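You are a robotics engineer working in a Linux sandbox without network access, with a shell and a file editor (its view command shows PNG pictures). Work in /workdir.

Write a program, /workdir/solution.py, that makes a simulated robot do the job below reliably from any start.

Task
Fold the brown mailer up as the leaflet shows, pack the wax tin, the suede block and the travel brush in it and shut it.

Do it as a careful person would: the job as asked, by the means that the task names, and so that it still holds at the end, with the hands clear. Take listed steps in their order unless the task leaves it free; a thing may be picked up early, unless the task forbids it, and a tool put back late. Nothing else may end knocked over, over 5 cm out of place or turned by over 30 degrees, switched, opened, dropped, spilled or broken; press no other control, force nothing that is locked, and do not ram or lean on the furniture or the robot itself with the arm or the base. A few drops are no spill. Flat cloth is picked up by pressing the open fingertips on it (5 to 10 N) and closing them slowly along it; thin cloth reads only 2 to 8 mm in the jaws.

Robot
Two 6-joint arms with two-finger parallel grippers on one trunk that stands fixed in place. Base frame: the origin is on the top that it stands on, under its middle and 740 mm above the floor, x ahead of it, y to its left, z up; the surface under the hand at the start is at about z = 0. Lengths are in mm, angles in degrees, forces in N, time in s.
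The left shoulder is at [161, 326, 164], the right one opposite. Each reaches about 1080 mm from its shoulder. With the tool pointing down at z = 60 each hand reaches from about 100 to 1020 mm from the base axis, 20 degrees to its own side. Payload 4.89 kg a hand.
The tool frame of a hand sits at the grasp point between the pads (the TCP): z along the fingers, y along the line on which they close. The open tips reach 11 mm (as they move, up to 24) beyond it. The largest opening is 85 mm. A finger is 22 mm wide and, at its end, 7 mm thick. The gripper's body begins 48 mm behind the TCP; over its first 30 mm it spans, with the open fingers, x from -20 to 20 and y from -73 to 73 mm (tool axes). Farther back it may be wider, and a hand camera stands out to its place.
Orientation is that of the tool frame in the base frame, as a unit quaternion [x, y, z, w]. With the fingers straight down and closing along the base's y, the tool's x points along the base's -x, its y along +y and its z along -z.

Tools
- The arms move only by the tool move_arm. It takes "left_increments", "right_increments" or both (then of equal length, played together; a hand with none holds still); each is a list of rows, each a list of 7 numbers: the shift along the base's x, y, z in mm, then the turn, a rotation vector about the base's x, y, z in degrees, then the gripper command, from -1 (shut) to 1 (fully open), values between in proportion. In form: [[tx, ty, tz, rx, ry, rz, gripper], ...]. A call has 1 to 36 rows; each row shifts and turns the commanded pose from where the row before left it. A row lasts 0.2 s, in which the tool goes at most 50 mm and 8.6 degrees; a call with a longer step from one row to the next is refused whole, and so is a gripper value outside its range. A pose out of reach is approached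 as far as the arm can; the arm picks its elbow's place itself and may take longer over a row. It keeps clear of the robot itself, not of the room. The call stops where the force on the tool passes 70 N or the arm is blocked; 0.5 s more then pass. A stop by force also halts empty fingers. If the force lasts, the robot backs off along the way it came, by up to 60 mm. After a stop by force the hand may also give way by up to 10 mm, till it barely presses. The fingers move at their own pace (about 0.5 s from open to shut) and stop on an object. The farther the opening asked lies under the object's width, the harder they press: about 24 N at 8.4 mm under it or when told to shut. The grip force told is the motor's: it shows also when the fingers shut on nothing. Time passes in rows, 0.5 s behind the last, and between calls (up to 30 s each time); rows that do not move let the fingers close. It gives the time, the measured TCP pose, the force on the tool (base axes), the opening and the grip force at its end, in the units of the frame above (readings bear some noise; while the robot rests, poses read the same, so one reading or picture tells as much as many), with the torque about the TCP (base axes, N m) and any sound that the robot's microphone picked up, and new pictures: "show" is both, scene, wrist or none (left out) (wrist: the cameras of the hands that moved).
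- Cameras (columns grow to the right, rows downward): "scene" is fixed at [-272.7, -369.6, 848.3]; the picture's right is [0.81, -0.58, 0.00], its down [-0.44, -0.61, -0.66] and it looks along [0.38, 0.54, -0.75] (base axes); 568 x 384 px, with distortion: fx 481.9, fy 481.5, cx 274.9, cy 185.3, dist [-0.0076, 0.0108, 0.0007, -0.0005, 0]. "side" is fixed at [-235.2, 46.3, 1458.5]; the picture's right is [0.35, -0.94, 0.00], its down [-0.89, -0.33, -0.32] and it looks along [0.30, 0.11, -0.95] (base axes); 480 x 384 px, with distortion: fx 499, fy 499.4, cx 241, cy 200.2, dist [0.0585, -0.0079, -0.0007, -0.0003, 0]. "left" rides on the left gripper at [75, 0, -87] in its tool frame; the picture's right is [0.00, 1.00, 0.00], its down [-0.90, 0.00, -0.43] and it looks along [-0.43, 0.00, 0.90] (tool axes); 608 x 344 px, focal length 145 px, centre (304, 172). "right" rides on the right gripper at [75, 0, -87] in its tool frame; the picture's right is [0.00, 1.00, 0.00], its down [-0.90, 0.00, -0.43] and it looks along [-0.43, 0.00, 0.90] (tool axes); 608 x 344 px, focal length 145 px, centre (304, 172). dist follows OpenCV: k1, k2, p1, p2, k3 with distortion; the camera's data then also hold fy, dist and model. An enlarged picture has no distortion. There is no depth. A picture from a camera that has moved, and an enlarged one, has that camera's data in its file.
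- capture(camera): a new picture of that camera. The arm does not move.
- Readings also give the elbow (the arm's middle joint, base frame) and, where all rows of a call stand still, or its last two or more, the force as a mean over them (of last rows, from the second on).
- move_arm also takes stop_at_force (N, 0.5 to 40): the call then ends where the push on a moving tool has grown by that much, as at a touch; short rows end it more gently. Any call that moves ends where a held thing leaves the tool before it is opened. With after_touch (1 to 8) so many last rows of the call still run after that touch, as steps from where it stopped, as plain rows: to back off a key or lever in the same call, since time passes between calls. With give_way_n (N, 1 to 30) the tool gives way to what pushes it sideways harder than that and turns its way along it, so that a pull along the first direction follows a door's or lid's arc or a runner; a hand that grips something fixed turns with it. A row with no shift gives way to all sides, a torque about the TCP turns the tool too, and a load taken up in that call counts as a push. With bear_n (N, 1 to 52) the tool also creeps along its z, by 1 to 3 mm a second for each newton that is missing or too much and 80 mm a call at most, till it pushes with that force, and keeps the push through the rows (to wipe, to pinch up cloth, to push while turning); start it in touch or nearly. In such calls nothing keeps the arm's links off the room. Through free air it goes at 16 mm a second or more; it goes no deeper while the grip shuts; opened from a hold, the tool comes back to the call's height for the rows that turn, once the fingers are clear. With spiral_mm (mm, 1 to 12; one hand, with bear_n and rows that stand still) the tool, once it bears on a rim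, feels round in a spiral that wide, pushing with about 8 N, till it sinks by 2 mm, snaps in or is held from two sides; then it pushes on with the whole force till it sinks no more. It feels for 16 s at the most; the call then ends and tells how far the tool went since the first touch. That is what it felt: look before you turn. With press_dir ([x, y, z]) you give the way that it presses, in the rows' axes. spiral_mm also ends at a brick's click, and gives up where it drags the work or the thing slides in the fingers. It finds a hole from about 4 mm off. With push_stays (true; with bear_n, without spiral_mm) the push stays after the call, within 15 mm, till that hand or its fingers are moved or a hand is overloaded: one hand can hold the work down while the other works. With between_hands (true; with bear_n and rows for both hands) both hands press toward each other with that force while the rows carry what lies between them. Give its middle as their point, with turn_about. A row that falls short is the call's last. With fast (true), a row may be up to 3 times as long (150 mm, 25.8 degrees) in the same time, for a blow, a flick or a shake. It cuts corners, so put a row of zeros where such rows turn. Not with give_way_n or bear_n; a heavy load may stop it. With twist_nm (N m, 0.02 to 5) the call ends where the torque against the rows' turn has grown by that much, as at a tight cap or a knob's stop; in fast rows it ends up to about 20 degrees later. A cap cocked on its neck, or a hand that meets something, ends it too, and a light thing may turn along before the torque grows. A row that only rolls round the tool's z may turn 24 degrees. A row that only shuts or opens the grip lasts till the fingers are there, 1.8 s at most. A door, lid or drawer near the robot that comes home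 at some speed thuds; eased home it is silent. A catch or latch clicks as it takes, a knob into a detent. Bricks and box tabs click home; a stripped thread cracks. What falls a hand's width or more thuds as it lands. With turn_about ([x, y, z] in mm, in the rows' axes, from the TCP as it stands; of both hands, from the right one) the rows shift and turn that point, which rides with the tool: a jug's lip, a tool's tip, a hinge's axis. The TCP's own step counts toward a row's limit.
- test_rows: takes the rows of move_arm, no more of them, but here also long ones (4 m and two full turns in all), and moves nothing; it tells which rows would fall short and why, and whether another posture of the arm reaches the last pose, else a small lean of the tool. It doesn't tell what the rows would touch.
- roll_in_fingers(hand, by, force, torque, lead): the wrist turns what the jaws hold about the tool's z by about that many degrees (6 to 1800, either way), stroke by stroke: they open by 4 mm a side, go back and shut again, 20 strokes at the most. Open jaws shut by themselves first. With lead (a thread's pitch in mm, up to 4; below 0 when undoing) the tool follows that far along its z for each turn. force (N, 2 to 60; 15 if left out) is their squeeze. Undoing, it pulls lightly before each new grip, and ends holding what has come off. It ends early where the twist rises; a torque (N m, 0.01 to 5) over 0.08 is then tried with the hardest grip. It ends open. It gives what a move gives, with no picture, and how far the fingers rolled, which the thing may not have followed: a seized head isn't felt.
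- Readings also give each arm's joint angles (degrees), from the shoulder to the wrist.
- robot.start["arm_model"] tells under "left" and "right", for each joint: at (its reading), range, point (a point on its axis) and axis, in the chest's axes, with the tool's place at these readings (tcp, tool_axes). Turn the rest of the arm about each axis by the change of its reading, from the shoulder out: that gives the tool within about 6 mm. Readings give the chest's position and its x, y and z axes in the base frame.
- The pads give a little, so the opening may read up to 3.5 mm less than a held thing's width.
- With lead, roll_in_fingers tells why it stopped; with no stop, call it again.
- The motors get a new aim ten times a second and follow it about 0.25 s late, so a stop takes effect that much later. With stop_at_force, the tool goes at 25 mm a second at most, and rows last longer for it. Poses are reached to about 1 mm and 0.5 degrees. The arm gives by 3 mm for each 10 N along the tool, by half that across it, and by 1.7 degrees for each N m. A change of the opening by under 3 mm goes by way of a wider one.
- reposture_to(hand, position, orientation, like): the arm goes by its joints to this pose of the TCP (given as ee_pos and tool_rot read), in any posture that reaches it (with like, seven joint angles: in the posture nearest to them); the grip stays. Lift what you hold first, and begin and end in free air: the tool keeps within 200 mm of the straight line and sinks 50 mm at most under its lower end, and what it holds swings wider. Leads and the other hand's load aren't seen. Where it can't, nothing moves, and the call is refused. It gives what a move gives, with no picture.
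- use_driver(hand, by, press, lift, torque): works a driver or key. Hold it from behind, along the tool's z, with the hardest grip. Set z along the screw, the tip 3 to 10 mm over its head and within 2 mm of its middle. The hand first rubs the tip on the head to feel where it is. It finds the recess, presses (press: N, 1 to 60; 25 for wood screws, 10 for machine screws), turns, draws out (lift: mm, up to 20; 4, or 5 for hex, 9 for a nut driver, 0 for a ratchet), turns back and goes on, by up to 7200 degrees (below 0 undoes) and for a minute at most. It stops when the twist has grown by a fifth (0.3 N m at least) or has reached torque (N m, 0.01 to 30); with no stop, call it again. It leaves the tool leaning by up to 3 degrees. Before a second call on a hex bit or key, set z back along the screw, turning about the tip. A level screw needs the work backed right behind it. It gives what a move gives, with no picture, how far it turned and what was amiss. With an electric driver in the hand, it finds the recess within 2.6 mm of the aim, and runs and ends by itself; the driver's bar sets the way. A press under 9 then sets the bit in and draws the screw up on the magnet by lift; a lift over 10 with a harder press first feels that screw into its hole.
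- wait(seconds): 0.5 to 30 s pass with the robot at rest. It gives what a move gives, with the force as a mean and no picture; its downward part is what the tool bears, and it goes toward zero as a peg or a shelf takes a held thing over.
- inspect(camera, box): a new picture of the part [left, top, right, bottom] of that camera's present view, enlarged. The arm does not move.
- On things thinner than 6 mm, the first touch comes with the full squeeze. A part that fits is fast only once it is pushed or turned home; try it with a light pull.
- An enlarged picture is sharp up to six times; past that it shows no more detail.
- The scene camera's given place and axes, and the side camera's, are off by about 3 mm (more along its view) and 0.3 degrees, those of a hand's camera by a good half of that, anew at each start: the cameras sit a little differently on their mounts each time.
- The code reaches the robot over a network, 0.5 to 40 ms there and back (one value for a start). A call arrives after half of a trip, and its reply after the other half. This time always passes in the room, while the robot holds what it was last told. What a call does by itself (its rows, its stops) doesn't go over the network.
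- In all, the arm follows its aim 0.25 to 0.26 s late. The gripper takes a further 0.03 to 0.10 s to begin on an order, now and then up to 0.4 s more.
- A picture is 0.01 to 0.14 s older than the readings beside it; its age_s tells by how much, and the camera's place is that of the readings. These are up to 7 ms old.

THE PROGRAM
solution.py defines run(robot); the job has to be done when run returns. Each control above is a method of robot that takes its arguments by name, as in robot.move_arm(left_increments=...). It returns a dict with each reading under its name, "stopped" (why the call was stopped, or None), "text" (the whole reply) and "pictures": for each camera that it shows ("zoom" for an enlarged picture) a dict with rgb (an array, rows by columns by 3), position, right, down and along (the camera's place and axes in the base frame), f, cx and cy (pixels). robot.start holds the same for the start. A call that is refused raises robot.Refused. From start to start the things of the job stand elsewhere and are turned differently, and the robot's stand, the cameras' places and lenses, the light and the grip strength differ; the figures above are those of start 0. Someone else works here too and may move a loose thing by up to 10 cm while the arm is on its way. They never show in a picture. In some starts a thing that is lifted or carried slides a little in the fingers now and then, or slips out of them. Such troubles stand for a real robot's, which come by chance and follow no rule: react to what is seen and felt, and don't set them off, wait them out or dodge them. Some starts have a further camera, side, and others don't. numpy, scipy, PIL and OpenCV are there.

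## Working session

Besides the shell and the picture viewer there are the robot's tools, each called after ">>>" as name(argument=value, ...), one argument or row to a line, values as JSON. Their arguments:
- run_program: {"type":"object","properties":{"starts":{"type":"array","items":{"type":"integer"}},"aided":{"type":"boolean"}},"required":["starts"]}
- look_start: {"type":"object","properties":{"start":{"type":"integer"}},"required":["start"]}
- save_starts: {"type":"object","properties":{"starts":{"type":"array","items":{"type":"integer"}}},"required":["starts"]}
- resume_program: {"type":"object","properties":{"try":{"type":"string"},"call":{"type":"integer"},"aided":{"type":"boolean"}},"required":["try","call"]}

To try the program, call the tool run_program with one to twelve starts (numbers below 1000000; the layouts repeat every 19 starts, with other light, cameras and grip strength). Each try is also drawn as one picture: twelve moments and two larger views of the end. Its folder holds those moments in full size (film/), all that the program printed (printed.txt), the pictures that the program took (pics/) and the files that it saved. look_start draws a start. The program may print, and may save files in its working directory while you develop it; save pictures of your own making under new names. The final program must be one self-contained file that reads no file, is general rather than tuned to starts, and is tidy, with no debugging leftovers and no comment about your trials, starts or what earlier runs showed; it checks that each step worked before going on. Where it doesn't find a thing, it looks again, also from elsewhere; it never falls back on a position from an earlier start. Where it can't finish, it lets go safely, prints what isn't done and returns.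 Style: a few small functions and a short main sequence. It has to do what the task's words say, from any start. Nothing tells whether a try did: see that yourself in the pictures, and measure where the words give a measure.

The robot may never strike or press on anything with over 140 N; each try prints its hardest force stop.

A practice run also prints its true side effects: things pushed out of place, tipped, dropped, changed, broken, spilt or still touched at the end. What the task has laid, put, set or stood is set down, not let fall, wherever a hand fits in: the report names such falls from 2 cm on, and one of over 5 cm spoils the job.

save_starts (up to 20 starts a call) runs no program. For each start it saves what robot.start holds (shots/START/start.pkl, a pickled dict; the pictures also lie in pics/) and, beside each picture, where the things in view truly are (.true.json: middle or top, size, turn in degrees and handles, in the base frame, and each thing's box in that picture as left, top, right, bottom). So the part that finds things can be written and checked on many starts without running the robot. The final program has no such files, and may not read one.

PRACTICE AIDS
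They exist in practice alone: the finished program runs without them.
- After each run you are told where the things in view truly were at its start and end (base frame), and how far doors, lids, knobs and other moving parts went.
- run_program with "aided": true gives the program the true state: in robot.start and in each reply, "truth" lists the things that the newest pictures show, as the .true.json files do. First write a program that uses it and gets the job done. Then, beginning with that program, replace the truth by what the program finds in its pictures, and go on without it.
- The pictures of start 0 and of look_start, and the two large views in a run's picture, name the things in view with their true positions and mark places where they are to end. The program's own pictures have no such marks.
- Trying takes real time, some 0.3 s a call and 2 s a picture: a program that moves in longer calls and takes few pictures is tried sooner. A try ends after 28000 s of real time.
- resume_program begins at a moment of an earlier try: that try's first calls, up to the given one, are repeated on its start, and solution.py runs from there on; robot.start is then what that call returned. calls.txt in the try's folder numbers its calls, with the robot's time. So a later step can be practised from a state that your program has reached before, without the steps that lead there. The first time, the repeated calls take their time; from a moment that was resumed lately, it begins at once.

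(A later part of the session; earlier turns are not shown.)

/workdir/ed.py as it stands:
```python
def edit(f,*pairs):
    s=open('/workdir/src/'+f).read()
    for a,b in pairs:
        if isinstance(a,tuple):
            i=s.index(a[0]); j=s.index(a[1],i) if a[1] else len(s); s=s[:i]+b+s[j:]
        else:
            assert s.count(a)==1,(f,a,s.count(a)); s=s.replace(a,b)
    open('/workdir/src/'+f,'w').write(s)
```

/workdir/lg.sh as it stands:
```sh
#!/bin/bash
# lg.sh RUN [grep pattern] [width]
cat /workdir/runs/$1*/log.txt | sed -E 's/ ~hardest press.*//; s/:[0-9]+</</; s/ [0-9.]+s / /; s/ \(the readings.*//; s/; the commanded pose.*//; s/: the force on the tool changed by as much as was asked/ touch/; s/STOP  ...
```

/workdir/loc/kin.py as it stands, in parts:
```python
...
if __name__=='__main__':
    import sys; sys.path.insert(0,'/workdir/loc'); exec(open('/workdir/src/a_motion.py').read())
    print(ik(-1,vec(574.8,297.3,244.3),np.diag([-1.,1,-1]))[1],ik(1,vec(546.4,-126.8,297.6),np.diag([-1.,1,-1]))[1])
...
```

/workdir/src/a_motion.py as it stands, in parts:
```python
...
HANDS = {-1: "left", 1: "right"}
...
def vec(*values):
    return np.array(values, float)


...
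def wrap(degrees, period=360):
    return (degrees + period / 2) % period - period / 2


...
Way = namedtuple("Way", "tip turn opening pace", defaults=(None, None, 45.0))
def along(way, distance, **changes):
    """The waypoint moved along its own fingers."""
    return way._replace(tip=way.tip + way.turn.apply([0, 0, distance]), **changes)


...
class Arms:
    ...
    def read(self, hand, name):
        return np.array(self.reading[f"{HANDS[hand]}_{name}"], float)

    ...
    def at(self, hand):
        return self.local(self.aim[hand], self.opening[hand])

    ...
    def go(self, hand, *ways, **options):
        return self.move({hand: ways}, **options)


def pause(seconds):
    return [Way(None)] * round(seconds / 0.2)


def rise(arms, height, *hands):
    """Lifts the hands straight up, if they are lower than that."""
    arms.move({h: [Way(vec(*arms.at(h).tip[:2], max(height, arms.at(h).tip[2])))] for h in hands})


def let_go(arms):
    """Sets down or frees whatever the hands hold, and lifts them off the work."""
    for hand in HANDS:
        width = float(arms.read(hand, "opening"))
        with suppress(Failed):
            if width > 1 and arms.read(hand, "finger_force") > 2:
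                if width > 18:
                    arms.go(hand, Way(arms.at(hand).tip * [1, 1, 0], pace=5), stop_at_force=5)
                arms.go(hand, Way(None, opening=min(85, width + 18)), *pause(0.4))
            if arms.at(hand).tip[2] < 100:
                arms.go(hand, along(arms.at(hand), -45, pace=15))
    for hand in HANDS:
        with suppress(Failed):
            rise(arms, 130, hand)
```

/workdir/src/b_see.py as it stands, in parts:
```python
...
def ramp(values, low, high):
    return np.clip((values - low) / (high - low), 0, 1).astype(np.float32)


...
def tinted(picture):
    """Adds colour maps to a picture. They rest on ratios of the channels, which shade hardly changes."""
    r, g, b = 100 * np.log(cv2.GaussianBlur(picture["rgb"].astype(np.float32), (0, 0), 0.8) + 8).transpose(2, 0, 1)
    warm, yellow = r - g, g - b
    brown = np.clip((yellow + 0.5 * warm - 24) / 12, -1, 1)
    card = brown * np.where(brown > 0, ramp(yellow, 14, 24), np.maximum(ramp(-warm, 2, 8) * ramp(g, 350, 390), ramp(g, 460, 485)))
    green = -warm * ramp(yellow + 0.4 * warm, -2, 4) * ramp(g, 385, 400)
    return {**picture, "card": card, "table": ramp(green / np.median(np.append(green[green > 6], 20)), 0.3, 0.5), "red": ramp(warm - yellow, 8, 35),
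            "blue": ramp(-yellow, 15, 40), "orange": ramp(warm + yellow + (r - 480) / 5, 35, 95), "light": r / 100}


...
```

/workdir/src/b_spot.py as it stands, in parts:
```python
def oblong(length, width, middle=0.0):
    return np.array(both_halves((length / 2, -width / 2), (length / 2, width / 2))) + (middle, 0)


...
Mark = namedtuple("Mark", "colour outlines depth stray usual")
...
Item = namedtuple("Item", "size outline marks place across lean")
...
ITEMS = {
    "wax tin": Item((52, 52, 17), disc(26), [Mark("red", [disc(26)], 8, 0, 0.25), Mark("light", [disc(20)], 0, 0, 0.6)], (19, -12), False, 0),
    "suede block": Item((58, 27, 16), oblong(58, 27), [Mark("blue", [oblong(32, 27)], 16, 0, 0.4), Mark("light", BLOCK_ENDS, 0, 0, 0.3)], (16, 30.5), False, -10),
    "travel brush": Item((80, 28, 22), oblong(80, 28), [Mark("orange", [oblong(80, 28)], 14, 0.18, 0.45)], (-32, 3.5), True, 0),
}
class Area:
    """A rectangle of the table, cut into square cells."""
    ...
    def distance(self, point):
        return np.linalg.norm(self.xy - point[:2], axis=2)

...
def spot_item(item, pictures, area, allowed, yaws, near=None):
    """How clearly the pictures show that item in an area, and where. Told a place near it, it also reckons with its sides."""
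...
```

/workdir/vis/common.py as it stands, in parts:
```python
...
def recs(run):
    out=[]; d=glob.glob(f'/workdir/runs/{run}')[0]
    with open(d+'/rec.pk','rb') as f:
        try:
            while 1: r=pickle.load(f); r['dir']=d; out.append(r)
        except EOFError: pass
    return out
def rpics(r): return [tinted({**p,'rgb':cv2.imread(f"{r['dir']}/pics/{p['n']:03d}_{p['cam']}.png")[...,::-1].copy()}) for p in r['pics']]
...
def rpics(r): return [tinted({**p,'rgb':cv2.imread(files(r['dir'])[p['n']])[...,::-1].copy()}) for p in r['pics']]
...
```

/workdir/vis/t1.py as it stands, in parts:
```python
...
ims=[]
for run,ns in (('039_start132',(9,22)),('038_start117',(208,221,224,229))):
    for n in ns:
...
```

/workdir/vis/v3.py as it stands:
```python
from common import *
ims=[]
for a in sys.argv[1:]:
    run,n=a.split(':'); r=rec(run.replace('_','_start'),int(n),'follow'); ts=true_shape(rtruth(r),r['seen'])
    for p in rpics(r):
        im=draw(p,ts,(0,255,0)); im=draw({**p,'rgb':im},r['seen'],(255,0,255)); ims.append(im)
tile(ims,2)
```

View /workdir/v.png

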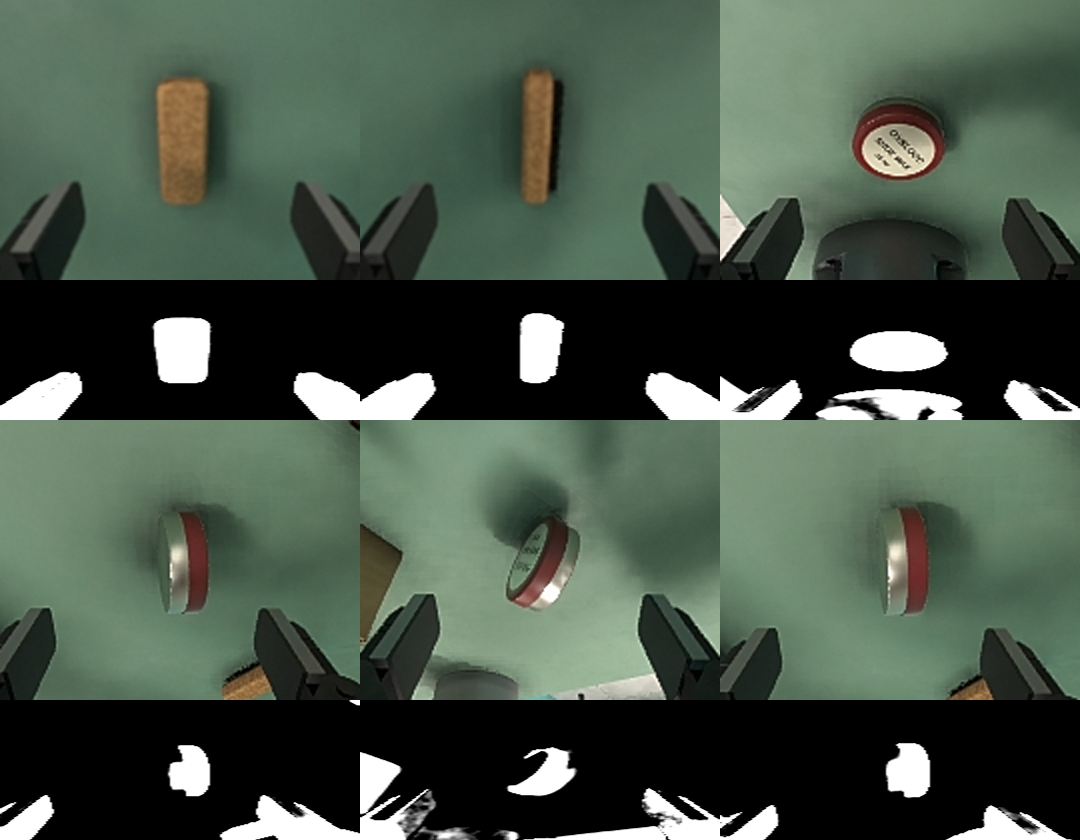

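```bash
cd /workdir/vis && python3 v3.py 038_121:149 038_121:164 038_121:180; cd ..; grep -n "c173\|c172" runs/038_start121/log.txt | cut -c1-600; ./lg.sh 038_start111 'STOP|FAIL' 200
```

```text
155:347   c172 roll_side:990<fold_side lF[-3 -5 26] R[229 28 8]
156:353   c173 roll_side:991<fold_side lF[-3 2 6] R[72 20 47] e[-10.9 -8.7 22.9] rF[4 0 -1] o18.8 STOP stopped in row 27 (right hand): the force on the tool passed its limit at 70 N (the readings are from after the stop); the commanded pose is now the measured one
32   c14 lower<set_down L[425 -295 8] e[-1.2 0.6 9.7] o51.2 STOP row 19 (left hand) touch
48 FAILED pick<transfer out of reach
72   c32 lower<set_down R[-532 -13 11] e[-1.2 -2.3 8.1] o27.3 STOP row 19 (right hand) touch
98   c43 lower<set_down L[542 -334 9] e[0.7 -2.8 6.7] o28.2 STOP row 19 (left hand) touch
160   c67 catch_edge<lift_flap lF[1 0 6] R[-30 -126 0] e[0.3 -0.1 3. ] rF[-2 1 6] STOP row 4 (right hand): the force on the tool passed its limit at 70 N
160 FAILED catch_edge<lift_flap stopped in row 4 (right hand): the force on the tool passed its limit at 70 N
273   c131 catch_edge<lift_flap lF[0 0 4] R[27 278 0] rF[1 -1 7] STOP row 4 (right hand): the force on the tool passed its limit at 70 N
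273 FAILED catch_edge<lift_flap stopped in row 4 (right hand): the force on the tool passed its limit at 70 N
602   c312 lower<set_down L[-174 -42 9] e[-1.1 0.6 8.7] o50.8 STOP row 19 (left hand) touch
629   c323 lower<set_down L[19 -10 9] e[0.1 2.1 9.6] o51.5 STOP row 19 (left hand) touch
675   c342 lower<set_down R[16 29 24] e[-0.4 -1.1 26.5] o58.0 STOP row 16 (right hand) touch
715   c355 lower<set_down L[-176 -43 9] e[-0.2 -0.7 6.7] o28.0 STOP row 19 (left hand) touch
739   c365 lower<set_down L[-34 1 14] e[-1.8 -2.1 9.8] o28.1 STOP row 19 (left hand) touch
```

View /workdir/v.png

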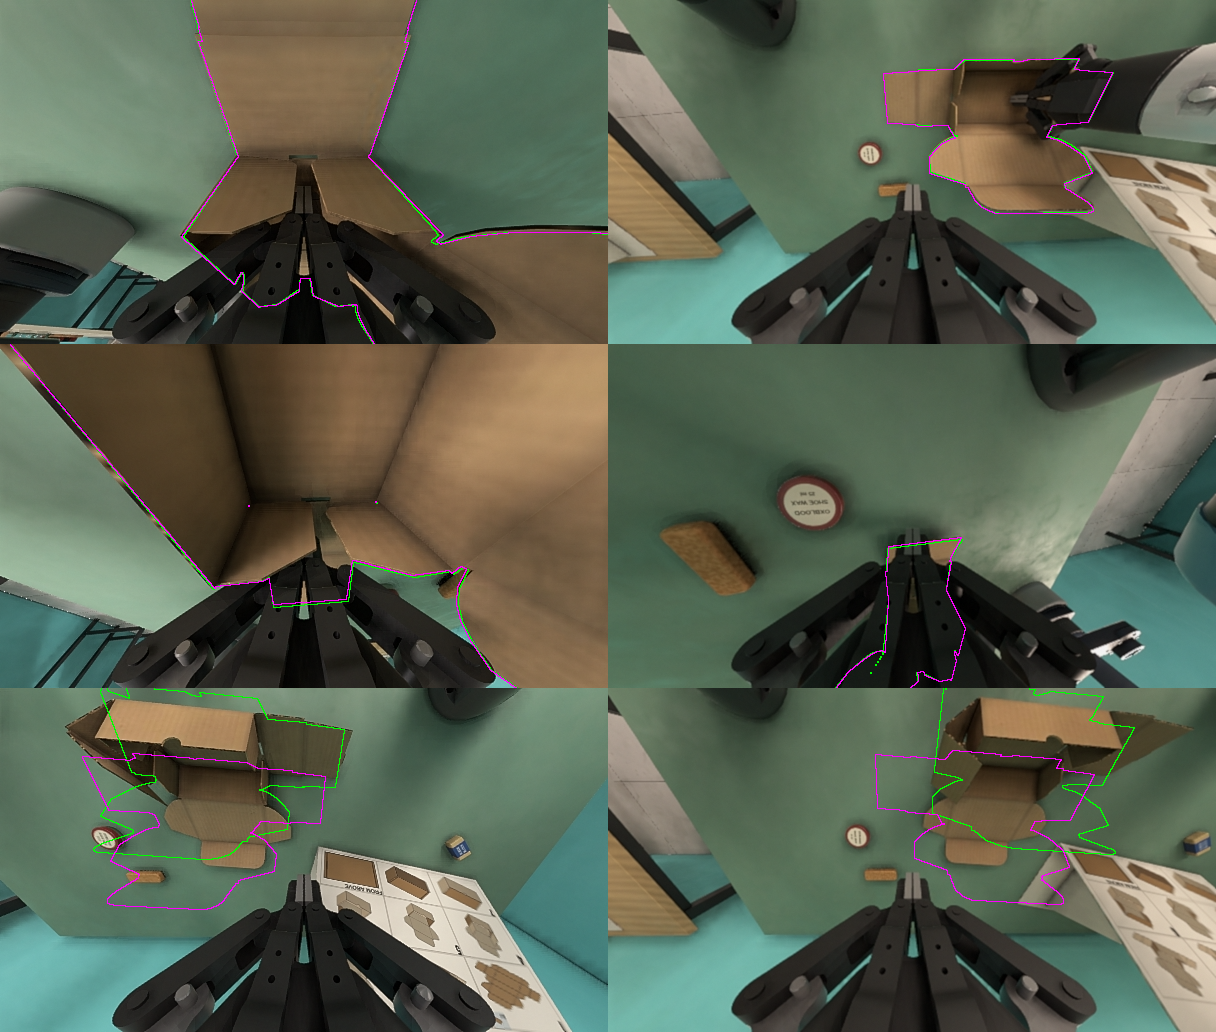

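```bash
cd /workdir && python3 - <<'E'
from ed import edit
edit('a_motion.py',(("def let_go(arms)",None),'''def let_go(arms):
    """Sets down or frees whatever the hands hold, and lifts them off the work. The lower one, which may pin it, goes last."""
    for hand in sorted(HANDS, key=lambda h: -arms.at(h).tip[2]):
        width = float(arms.read(hand, "opening"))
        with suppress(Failed):
            if width > 1 and arms.read(hand, "finger_force") > 2:
                if width > 12:
                    arms.go(hand, Way(arms.at(hand).tip * [1, 1, 0], pace=5), stop_at_force=5)
                arms.go(hand, Way(None, opening=min(85, max(36, width + 12))), *pause(0.4))
            if arms.at(hand).tip[2] < 100:
                arms.go(hand, along(arms.at(hand), -45, pace=15))
        with suppress(Failed):
            rise(arms, 130, hand)
'''))
edit('b_see.py',('''    return {**picture, "card": card, "table": ramp(green / np.median(np.append(green[green > 6], 20)), 0.3, 0.5), "red": ramp(warm - yellow, 8, 35),''',
'''    table = ramp(green / np.median(np.append(green[green > 6], 20)), 0.3, 0.5)
    return {**picture, "card": card, "table": table, "thing": 1 - table, "red": ramp(warm - yellow, 8, 35),'''))
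E
grep -n "def let_go" -B2 -A16 src/a_motion.py | tail -5; head -3 src/b_room.py
cd vis; cat > t2.py <<'E'
from common import *
def tumbled(item): return item._replace(marks=[Mark("thing", [item.outline], item.size[2], 0.25, 0.6)])
EDGE=Item((50,17,44), oblong(50,17), [Mark("red",[oblong(44,9)+(0,4)],0,0,.7),Mark("thing",[oblong(44,17)],0,0,.7)],0,0,0)
def look(item,p,near,reach,yaws=range(0,180,10)):
    wide = Area(near[:2] - reach - 60, near[:2] + reach + 60, 2.5)
    likely = (wide.distance(near) < reach) * (1 - wide.distance(near) / 400)
    pose = spot_item(item, [p], wide, likely, yaws, near)[1]
    narrow = Area(pose[:2] - 70, pose[:2] + 70, 1)
    return spot_item(item, [p], narrow, narrow.distance(pose) < 14, pose[2] + np.arange(-12, 13, 1.5), pose)
for d in ['039_start132','038_start117','038_start111','038_start126','038_start129']:
    k=0
    for r in recs(d):
        if r['kind']!='close': continue
        p=rpics(r)[0]; t=p['truth'].get(r['name'])
        if not t: continue
        if t.get('tilt',0)>20:
            k+=1
            if k>5: continue
        it=ITEMS[r['name']]; f=lambda s,q:f"{s:.2f}{vec(*(q[:2]-t['centre'][:2]),wrap(q[2]-t['yaw'],180)).round().astype(int)}"
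        o=f"{d[-3:]} p{p['n']} {r['name'][-5:]} tilt{t.get('tilt',0)} N{look(it,p,r['near'],130)[0]:.2f} G{f(*look(tumbled(it),p,r['near'],25))}"
        if r['name']=='wax tin': s,q=look(EDGE,p,r['near'],40,range(0,360,10)); o+=f" E{f(s,q)} yaw{q[2]:.0f}"
        print(re.sub(r'\[ +','[',re.sub(' +',' ',o)))
E
python3 t2.py; cat ../runs/03[4-9]*/log.txt | grep "LOOK.*wax tin" | grep -v tilt | grep -o "sc\[.*\] err" | awk -F'[],[]' '{print $3}' | sort -n | head -8 | tr '\n' ' '
```

```text
191-                arms.go(hand, Way(None, opening=min(85, max(36, width + 12))), *pause(0.4))
192-            if arms.at(hand).tip[2] < 100:
193-                arms.go(hand, along(arms.at(hand), -45, pace=15))
194-        with suppress(Failed):
195-            rise(arms, 130, hand)


def balls(*rods):
132 p9 brush tilt0 N0.73 G1.03[2 0 0]
132 p22 brush tilt90 N0.30 G0.79[1 0 4]
132 p31 brush tilt90 N0.28 G0.77[0 0 4]
132 p40 brush tilt90 N0.33 G0.78[1 -1 4]
132 p49 brush tilt90 N0.32 G0.78[1 -1 4]
132 p58 brush tilt90 N0.28 G0.77[0 0 4]
117 p10 block tilt0 N1.06 G1.00[-2 -2 0]
117 p18 block tilt0 N1.47 G1.00[-2 0 1]
117 p22 brush tilt0 N0.73 G0.25[22 -19 -90]
117 p29 brush tilt0 N0.80 G1.07[-1 1 0]
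117 p208 x tin tilt0 N1.05 G1.08[-2 -4 54] E0.57[-9 34 -75] yaw51
117 p221 x tin tilt97 N0.53 G0.26[24 -20 54] E1.00[-3 9 0] yaw306
117 p224 x tin tilt97 N0.48 G0.14[-16 2 54] E0.95[0 -2 0] yaw306
117 p227 x tin tilt97 N0.46 G0.00[-195 -142 54] E1.05[-2 5 -10] yaw296
117 p229 x tin tilt97 N0.56 G0.29[21 -16 54] E1.06[-2 7 0] yaw306
117 p234 x tin tilt97 N0.49 G0.12[-16 4 54] E0.95[0 -1 0] yaw306
111 p9 x tin tilt0 N0.75 G0.96[0 -1 -75] E0.46[-36 7 -46] yaw29
111 p16 x tin tilt0 N0.96 G1.04[-1 0 -30] E0.59[20 -30 -16] yaw194
111 p20 block tilt0 N1.24 G0.72[-2 -3 0]
111 p27 block tilt0 N1.20 G0.80[0 0 0]
111 p34 block tilt0 N0.98 G0.82[0 0 -1]
111 p38 brush tilt0 N0.90 G1.02[2 0 -2]
111 p45 brush tilt0 N1.06 G0.94[2 0 -2]
111 p306 x tin tilt0 N0.93 G1.05[0 0 -30] E0.55[27 -34 61] yaw271
111 p314 x tin tilt0 N0.91 G1.07[1 -2 45] E0.58[30 33 10] yaw326
111 p318 x tin tilt0 N0.88 G1.04[1 0 45] E0.54[-5 -26 19] yaw154
111 p325 x tin tilt0 N0.62 G0.00[-163 -155 -38] E0.16[-44 -4 -68] yaw330
111 p330 block tilt0 N1.14 G0.97[-2 1 2]
111 p334 block tilt0 N1.24 G0.00[-99 -168 -61]
111 p336 block tilt0 N1.18 G0.99[-2 1 0]
111 p344 block tilt42 N1.50 G0.08[-75 -80 87]
111 p349 brush tilt0 N0.90 G1.05[1 -1 0]
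111 p357 brush tilt0 N0.98 G0.99[0 -1 -2]
111 p360 brush tilt0 N0.98 G0.95[-1 -1 2]
111 p367 brush tilt0 N0.79 G0.00[-154 -154 -5]
126 p9 block tilt0 N1.08 G0.42[1 4 -1]
126 p17 block tilt0 N1.10 G0.97[0 -2 0]
126 p21 brush tilt0 N0.92 G0.46[-14 -11 -52]
126 p28 brush tilt0 N1.08 G1.00[0 2 0]
126 p194 x tin tilt0 N0.96 G1.05[-2 -1 76] E0.58[-6 38 -72] yaw32
126 p202 x tin tilt0 N0.84 G1.02[-2 4 31] E0.56[26 -21 86] yaw236
126 p205 x tin tilt0 N1.00 G1.02[1 2 31] E0.54[-13 -21 -4] yaw146
126 p212 x tin tilt0 N0.75 G0.00[-155 -156 88] E0.27[-28 17 -74] yaw198
126 p216 block tilt0 N1.04 G1.00[0 -2 0]
126 p223 block tilt0 N0.92 G0.00[-156 -156 75]
126 p227 brush tilt0 N1.08 G0.99[-1 0 0]
126 p234 brush tilt0 N0.51 G0.00[-156 -154 -16]
129 p9 x tin tilt0 N1.07 G1.10[0 -2 31] E0.60[8 -38 86] yaw236
129 p16 x tin tilt0 N1.08 G1.11[0 -2 31] E0.60[9 -32 89] yaw238
129 p19 brush tilt0 N0.44 G1.03[0 -1 -1]
129 p26 brush tilt0 N0.76 G1.00[2 -3 1]
129 p273 x tin tilt0 N1.11 G1.11[0 -2 31] E0.59[24 -30 -73] yaw256
129 p286 x tin tilt0 N1.07 G1.10[0 -1 36] E0.60[8 -38 -88] yaw236
129 p290 x tin tilt0 N1.06 G0.00[-98 -206 36] E0.62[41 -42 -54] yaw270
129 p292 x tin tilt0 N1.19 G1.10[0 -2 36] E0.60[36 -15 -40] yaw284
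129 p300 x tin tilt0 N1.10 G1.08[1 -1 -39] E0.61[26 26 -74] yaw326
129 p303 x tin tilt0 N1.10 G1.06[0 0 -39] E0.55[-17 17 37] yaw76
129 p310 x tin tilt0 N0.86 G0.00[-157 -156 81] E0.21[-41 -13 62] yaw340
129 p315 block tilt0 N1.35 G0.94[-2 -2 0]
129 p324 block tilt0 N1.33 G0.92[-2 -2 0]
129 p328 block tilt0 N1.26 G1.00[1 -2 0]
129 p335 block tilt39 N1.46 G0.00[-155 -152 77]
129 p340 brush tilt0 N0.74 G0.79[3 -5 0]
129 p348 brush tilt0 N0.71 G1.01[2 0 0]
129 p351 brush tilt0 N0.72 G1.04[3 0 -2]
129 p358 brush tilt0 N0.60 G0.00[-157 -153 -13]
 0.46  0.47  0.49  0.6  0.61  0.61  0.62  0.65 
```

```bash
cd /workdir && wc -l src/*.py && cat src/a_motion.py src/b_room.py
```

```text
  195 src/a_motion.py
  100 src/b_room.py
  186 src/b_see.py
   89 src/b_spot.py
  119 src/b_track.py
  330 src/c_fold.py
  187 src/d_pack.py
  100 src/e_close.py
  150 src/f_main.py
 1456 total
import re
import numpy as np
import cv2
from collections import namedtuple
from contextlib import suppress
from scipy.spatial.transform import Rotation

HANDS = {-1: "left", 1: "right"}
PAN_X, PAN_Y, ROOM_WALL = 60.0, 420.0, 700.0
CARD = 1.5


class Failed(Exception):
    """A step that went wrong and may be tried again."""


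class GivenUp(Exception):
    """The job cannot be finished."""


def vec(*values):
    return np.array(values, float)


def unit(degrees):
    return vec(np.cos(np.radians(degrees)), np.sin(np.radians(degrees)))


def wrap(degrees, period=360):
    return (degrees + period / 2) % period - period / 2


def spin(x=0.0, y=0.0, z=0.0):
    return Rotation.from_rotvec(np.radians([x, y, z]))


def tip_reach(opening):
    """How far the fingertips stand beyond the tool's centre point."""
    return np.sqrt(57.5 ** 2 - (opening / 2 - 5.5) ** 2) - 33.1


def down(camera, lean_x=0.0, lean_y=0.0):
    """Fingers down, the camera toward that bearing, the wrist leaning toward +x and +y."""
    return spin(y=lean_x) * spin(x=-lean_y) * spin(z=camera) * spin(x=180)


def bearing(v):
    return np.degrees(np.arctan2(v[1], v[0]))


def pan_axis(hand):
    return vec(PAN_X, -hand * PAN_Y)


def stretch(hand, wrist):
    """The bearing in which that arm stretches to have its wrist there. The hand's camera cannot swing through it."""
    reach = wrist[:2] - pan_axis(hand)
    return bearing(reach) - hand * np.degrees(np.arcsin(min(1, 133.3 / np.linalg.norm(reach))))


# A waypoint: the point between the fingertips, the tool's turn, the opening, and mm per row to get there.
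Way = namedtuple("Way", "tip turn opening pace", defaults=(None, None, 45.0))


def along(way, distance, **changes):
    """The waypoint moved along its own fingers."""
    return way._replace(tip=way.tip + way.turn.apply([0, 0, distance]), **changes)


def above(way, height, **changes):
    return way._replace(tip=way.tip + [0, 0, height], **changes)


class Arms:
    """Moves the hands (-1 left, 1 right) along waypoints given in a frame on the table."""

    def __init__(self, robot):
        self.robot, self.reading = robot, robot.start
        self.origin, self.axes, self.standing = vec(0, 0, 0), spin(), []
        self.opening = {h: float(np.clip(self.read(h, "opening"), 0, 85)) for h in HANDS}
        self.aim = {h: self.measured(h) for h in HANDS}

    def read(self, hand, name):
        return np.array(self.reading[f"{HANDS[hand]}_{name}"], float)

    def measured(self, hand):
        return self.read(hand, "ee_pos"), Rotation.from_quat(self.read(hand, "tool_rot"))

    def set_frame(self, x, y, yaw):
        self.origin, self.axes = vec(x, y, self.origin[2]), spin(z=yaw)

    def force(self, hand):
        return self.axes.inv().apply(self.read(hand, "ft_force"))

    def heard(self, sound):
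        return sound in self.reading["text"]

    def stretch_way(self, hand):
        """The level direction in which that arm stretches out."""
        return self.axes.inv().apply([*unit(stretch(hand, self.aim[hand][0])), 0])[:2]

    def to_base(self, way):
        return way._replace(tip=self.origin + self.axes.apply(way.tip), turn=self.axes * way.turn)

    def from_base(self, way):
        return way._replace(tip=self.axes.inv().apply(way.tip - self.origin), turn=self.axes.inv() * way.turn)

    def local(self, pose, opening):
        tip = pose[0] + pose[1].apply([0, 0, tip_reach(opening)])
        return self.from_base(Way(tip, pose[1], opening))

    def at(self, hand):
        return self.local(self.aim[hand], self.opening[hand])

    def felt(self, hand):
        return self.local(self.measured(hand), float(np.clip(self.read(hand, "opening"), 0, 85)))

    def trust_reading(self, *hands):
        """In free air, count from where the hand really is, which cancels the arm's sag."""
        for hand in hands:
            self.aim[hand] = self.measured(hand)

    def poses(self, hand, ways):
        """One tool pose and opening for each row along the waypoints."""
        here, out = self.at(hand), []
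        for way in ways:
            if way.tip is None and way.opening is not None:
                way = along(here, tip_reach(way.opening) - tip_reach(here.opening), opening=way.opening)
            way = Way(*(old if new is None else new for old, new in zip(here, way)))
            shift, turn = np.subtract(way.tip, here.tip), (way.turn * here.turn.inv()).as_rotvec()
            sweep = np.degrees(np.linalg.norm(turn))
            count = max(np.linalg.norm(shift) / way.pace, sweep / min(8.0, way.pace), 1.0)
            for part in np.linspace(0, 1, int(np.ceil(count - 1e-6)) + 1)[1:]:
                opening = here.opening + part * (way.opening - here.opening)
                tip, tool, *_ = eased(hand, self.to_base(Way(here.tip + part * shift, Rotation.from_rotvec(part * turn) * here.turn)))
                out.append((tip - tool.apply([0, 0, tip_reach(opening)]), tool, opening))
            here = way
        return out

    def move(self, paths, **options):
        """Plays each hand's waypoints together. Where something slips from the fingers it goes on; the caller checks its grip."""
        plans = {h: self.poses(h, ways) for h, ways in paths.items()}
        resting = {h: [(*self.aim[h], self.opening[h])] for h in HANDS if h not in plans}
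        first, length, stops = 0, max(map(len, plans.values())), 0
        while first < length:
            steps = range(first, min(first + 36, length))
            rows = {f"{HANDS[h]}_increments": [self.row(h, *plan[min(i, len(plan) - 1)]) for i in steps] for h, plan in plans.items()}
            self.reading = self.robot.move_arm(**rows, **options)
            stop = self.reading["stopped"] or "out of reach" * ("out of reach" in self.reading["text"])
            if not stop:
                first += 36
                continue
            stops, row = stops + 1, re.search(r"row (\d+)", stop)
            first += int(row.group(1)) - 1 if row else 0
            self.opening.update({h: plan[min(first, len(plan) - 1)][2] for h, plan in plans.items()})
            self.trust_reading(*HANDS)
            if "stop_at_force" in options:
                return
            if stops > 3 or "left the tool" not in stop:
                raise Failed(stop)
            plans.update(resting)

    def row(self, hand, place, tool, opening):
        """The next row for move_arm, shortened to what a row may do."""
        shift, turn = place - self.aim[hand][0], np.degrees((tool * self.aim[hand][1].inv()).as_rotvec())
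        part = min(1.0, 49.9 / (np.linalg.norm(shift) + 1e-9), 8.55 / (np.linalg.norm(turn) + 1e-9))
        self.aim[hand], self.opening[hand] = (self.aim[hand][0] + part * shift, spin(*part * turn) * self.aim[hand][1]), opening
        return [float(v) for v in (*part * shift, *part * turn, np.clip(opening / 42.5 - 1, -1, 1))]

    def go(self, hand, *ways, **options):
        return self.move({hand: ways}, **options)


def pause(seconds):
    return [Way(None)] * round(seconds / 0.2)


def rise(arms, height, *hands):
    """Lifts the hands straight up, if they are lower than that."""
    arms.move({h: [Way(vec(*arms.at(h).tip[:2], max(height, arms.at(h).tip[2])))] for h in hands})


def let_go(arms):
    """Sets down or frees whatever the hands hold, and lifts them off the work. The lower one, which may pin it, goes last."""
    for hand in sorted(HANDS, key=lambda h: -arms.at(h).tip[2]):
        width = float(arms.read(hand, "opening"))
        with suppress(Failed):
            if width > 1 and arms.read(hand, "finger_force") > 2:
                if width > 12:
                    arms.go(hand, Way(arms.at(hand).tip * [1, 1, 0], pace=5), stop_at_force=5)
                arms.go(hand, Way(None, opening=min(85, max(36, width + 12))), *pause(0.4))
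            if arms.at(hand).tip[2] < 100:
                arms.go(hand, along(arms.at(hand), -45, pace=15))
        with suppress(Failed):
            rise(arms, 130, hand)


def balls(*rods):
    """Rows of x, y, z and radius that fill these rods, each given by its ends and radius."""
    return np.vstack([np.linspace([*a, r], [*b, r], 2 + int(np.linalg.norm(np.subtract(a, b)) / 30)) for a, b, r in rods])


def gap(these, those):
    return (np.linalg.norm(these[:, None, :3] - those[None, :, :3], axis=2) - these[:, 3:] - those[:, 3]).min()


MAST = balls(((0, 0, 0), (0, 0, 30), 48), ((-60, 0, 75), (35, 0, 75), 25), ((10, 0, 80), (-110, 0, 850), 20))


def arm_shape(hand, way):
    """Balls for the arm's base and upper arm, its forearm and its hand, and the degrees that its joints have left."""
    mirror = vec(1, hand, 1, 1)
    tip, (camera, jaws, fingers) = way.tip * mirror[:3], way.turn.apply(np.eye(3)) * mirror[:3]
    wrist, shoulder = tip - 266 * fingers, vec(*pan_axis(1), 163)
    ahead, side = vec(*unit(stretch(1, wrist)), 0), vec(*unit(stretch(1, wrist) + 90), 0)
    outer = np.cross(fingers, side) / np.linalg.norm(np.cross(fingers, side))
    knee = wrist - 100 * outer - 127 * side
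    span = vec((knee - shoulder) @ ahead, knee[2] - 163)
    length = np.clip(np.linalg.norm(span), 40, 816)
    lift = unit(bearing(span) + np.degrees(np.arccos((425 ** 2 + length ** 2 - 392 ** 2) / (850 * length))))
    elbow = shoulder + 425 * (lift[0] * ahead + [0, 0, lift[1]])
    near = balls((shoulder - [0, 0, 143], shoulder, 62), (shoulder + 58 * side, shoulder + 158 * side, 60), (shoulder + 138 * side, elbow + 138 * side, 50))
    middle = balls((elbow + 20 * side, elbow + 150 * side, 57), (elbow + 7 * side, knee, 38))
    far = balls((knee - 20 * side, knee + 110 * side, 41), (wrist - 110 * outer, wrist - 10 * outer, 41), (wrist - 22 * fingers, tip - 114 * fingers, 41),
                (tip - 134 * fingers + 40 * camera, tip - 123 * fingers + 81 * camera, 24), (tip - 90 * fingers - 55 * jaws, tip - 90 * fingers + 55 * jaws, 20))
    twist = abs(bearing([-camera @ outer, camera @ np.cross(fingers, outer)]))
    return near * mirror, middle * mirror, far * mirror, min(175 - twist, (length - 118) / 2, (810 - length) / 2)


def room(hand, way, obstacles):
    """About how many millimetres the arm has to spare at a waypoint in the base frame."""
    near, middle, far, joints = arm_shape(hand, way)
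    whole = np.vstack([near, middle, far])
    return min(2 * joints, gap(near, far) - 45, gap(whole, MAST), gap(whole, obstacles),
               (far[:, 2] - far[:, 3]).min() + 10, ROOM_WALL - 10 - (far[:, 0] + far[:, 3]).max())


def roomiest(options, room_of, enough):
    """The first option that has room enough, else the one with the most."""
    tried = []
    for option in options:
        tried.append((room_of(option), option))
        if tried[-1][0] >= enough:
            break
    return max(tried, key=lambda pair: pair[0])[1]


def eased(hand, way):
    """The waypoint in the base frame, its wrist leaning outward a little if the arm would otherwise meet its own shoulder."""
    def spare(way):
        near, _, far, _ = arm_shape(hand, way)
        if (far[:, 0] + far[:, 3]).max() > ROOM_WALL:
            raise Failed("the arm would meet the wall")
        return gap(near, far) - 45

    axis = unit(bearing((way.tip - way.turn.apply([0, 0, 266]))[:2] - pan_axis(hand)) + 90)
    return roomiest((way._replace(turn=spin(*lean * axis) * way.turn) for lean in range(13)), spare, 2)


def polar_path(hand, here, goal, height, wider):
    """Waypoints in the base frame, at one height, round the arm's own base and the way that the wrist can turn."""
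    def polar(way):
        fingers, reach = way.turn.apply([0, 0, 1]), way.tip[:2] - pan_axis(hand)
        lean = vec(fingers[1], -fingers[0], 0) * np.degrees(np.arccos(min(1, -fingers[2]))) / (np.hypot(*fingers[:2]) + 1e-9)
        twist = bearing((spin(*-lean) * way.turn).apply([1, 0, 0])) - stretch(hand, way.tip - 266 * fingers)
        return vec(np.linalg.norm(reach), (hand * bearing(reach) + 120) % 360 - 120, twist % 360, *lean)

    start, end, ways = polar(here), polar(goal), []
    steps = int(np.abs((end - start) / [45, 2600 / max(start[0], end[0]), 7.5, 7.5, 7.5, 7.5]).max()) + 1
    for part in np.linspace(0, 1, steps + 1)[1:]:
        radius, angle, twist, *lean = start + part * (end - start)
        tip = vec(*pan_axis(hand) + (radius + wider * np.sin(np.pi * part)) * unit(hand * angle), height)
        ways.append(Way(tip, spin(*lean) * down(twist + stretch(hand, tip + spin(*lean).apply([0, 0, 266]))), goal.opening))
    return ways


def route(arms, hand, goal, height, things=()):
    """Waypoints to the goal at that height, or higher or wider where the other arm, the leaflet or those things are in the way."""
    def room_on(ways):
        return min(gap(np.array([(*way.tip, 40) for way in ways]), obstacles), *(room(hand, way, obstacles) for way in ways))

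    here, obstacles = arms.at(hand), np.vstack([*arm_shape(-hand, arms.to_base(arms.at(-hand)))[:3], *arms.standing, *things])
    path = roomiest((polar_path(hand, arms.to_base(here), arms.to_base(goal), height + higher, wider)
                     for higher in (0, 50, 110, 180) for wider in (0, 50, -50, 100, -100)), room_on, 10)
    return [Way(vec(*here.tip[:2], max(path[0].tip[2], here.tip[2]))), *map(arms.from_base, path), goal]


def standing_by(arms, hand):
    return arms.from_base(Way(vec(340, -hand * 250, 280), down(180), 0))


def stand_by(arms, hand):
    goal = standing_by(arms, hand)
    if np.linalg.norm(goal.tip - arms.at(hand).tip) > 20:
        arms.go(hand, *route(arms, hand, goal, 280))
```

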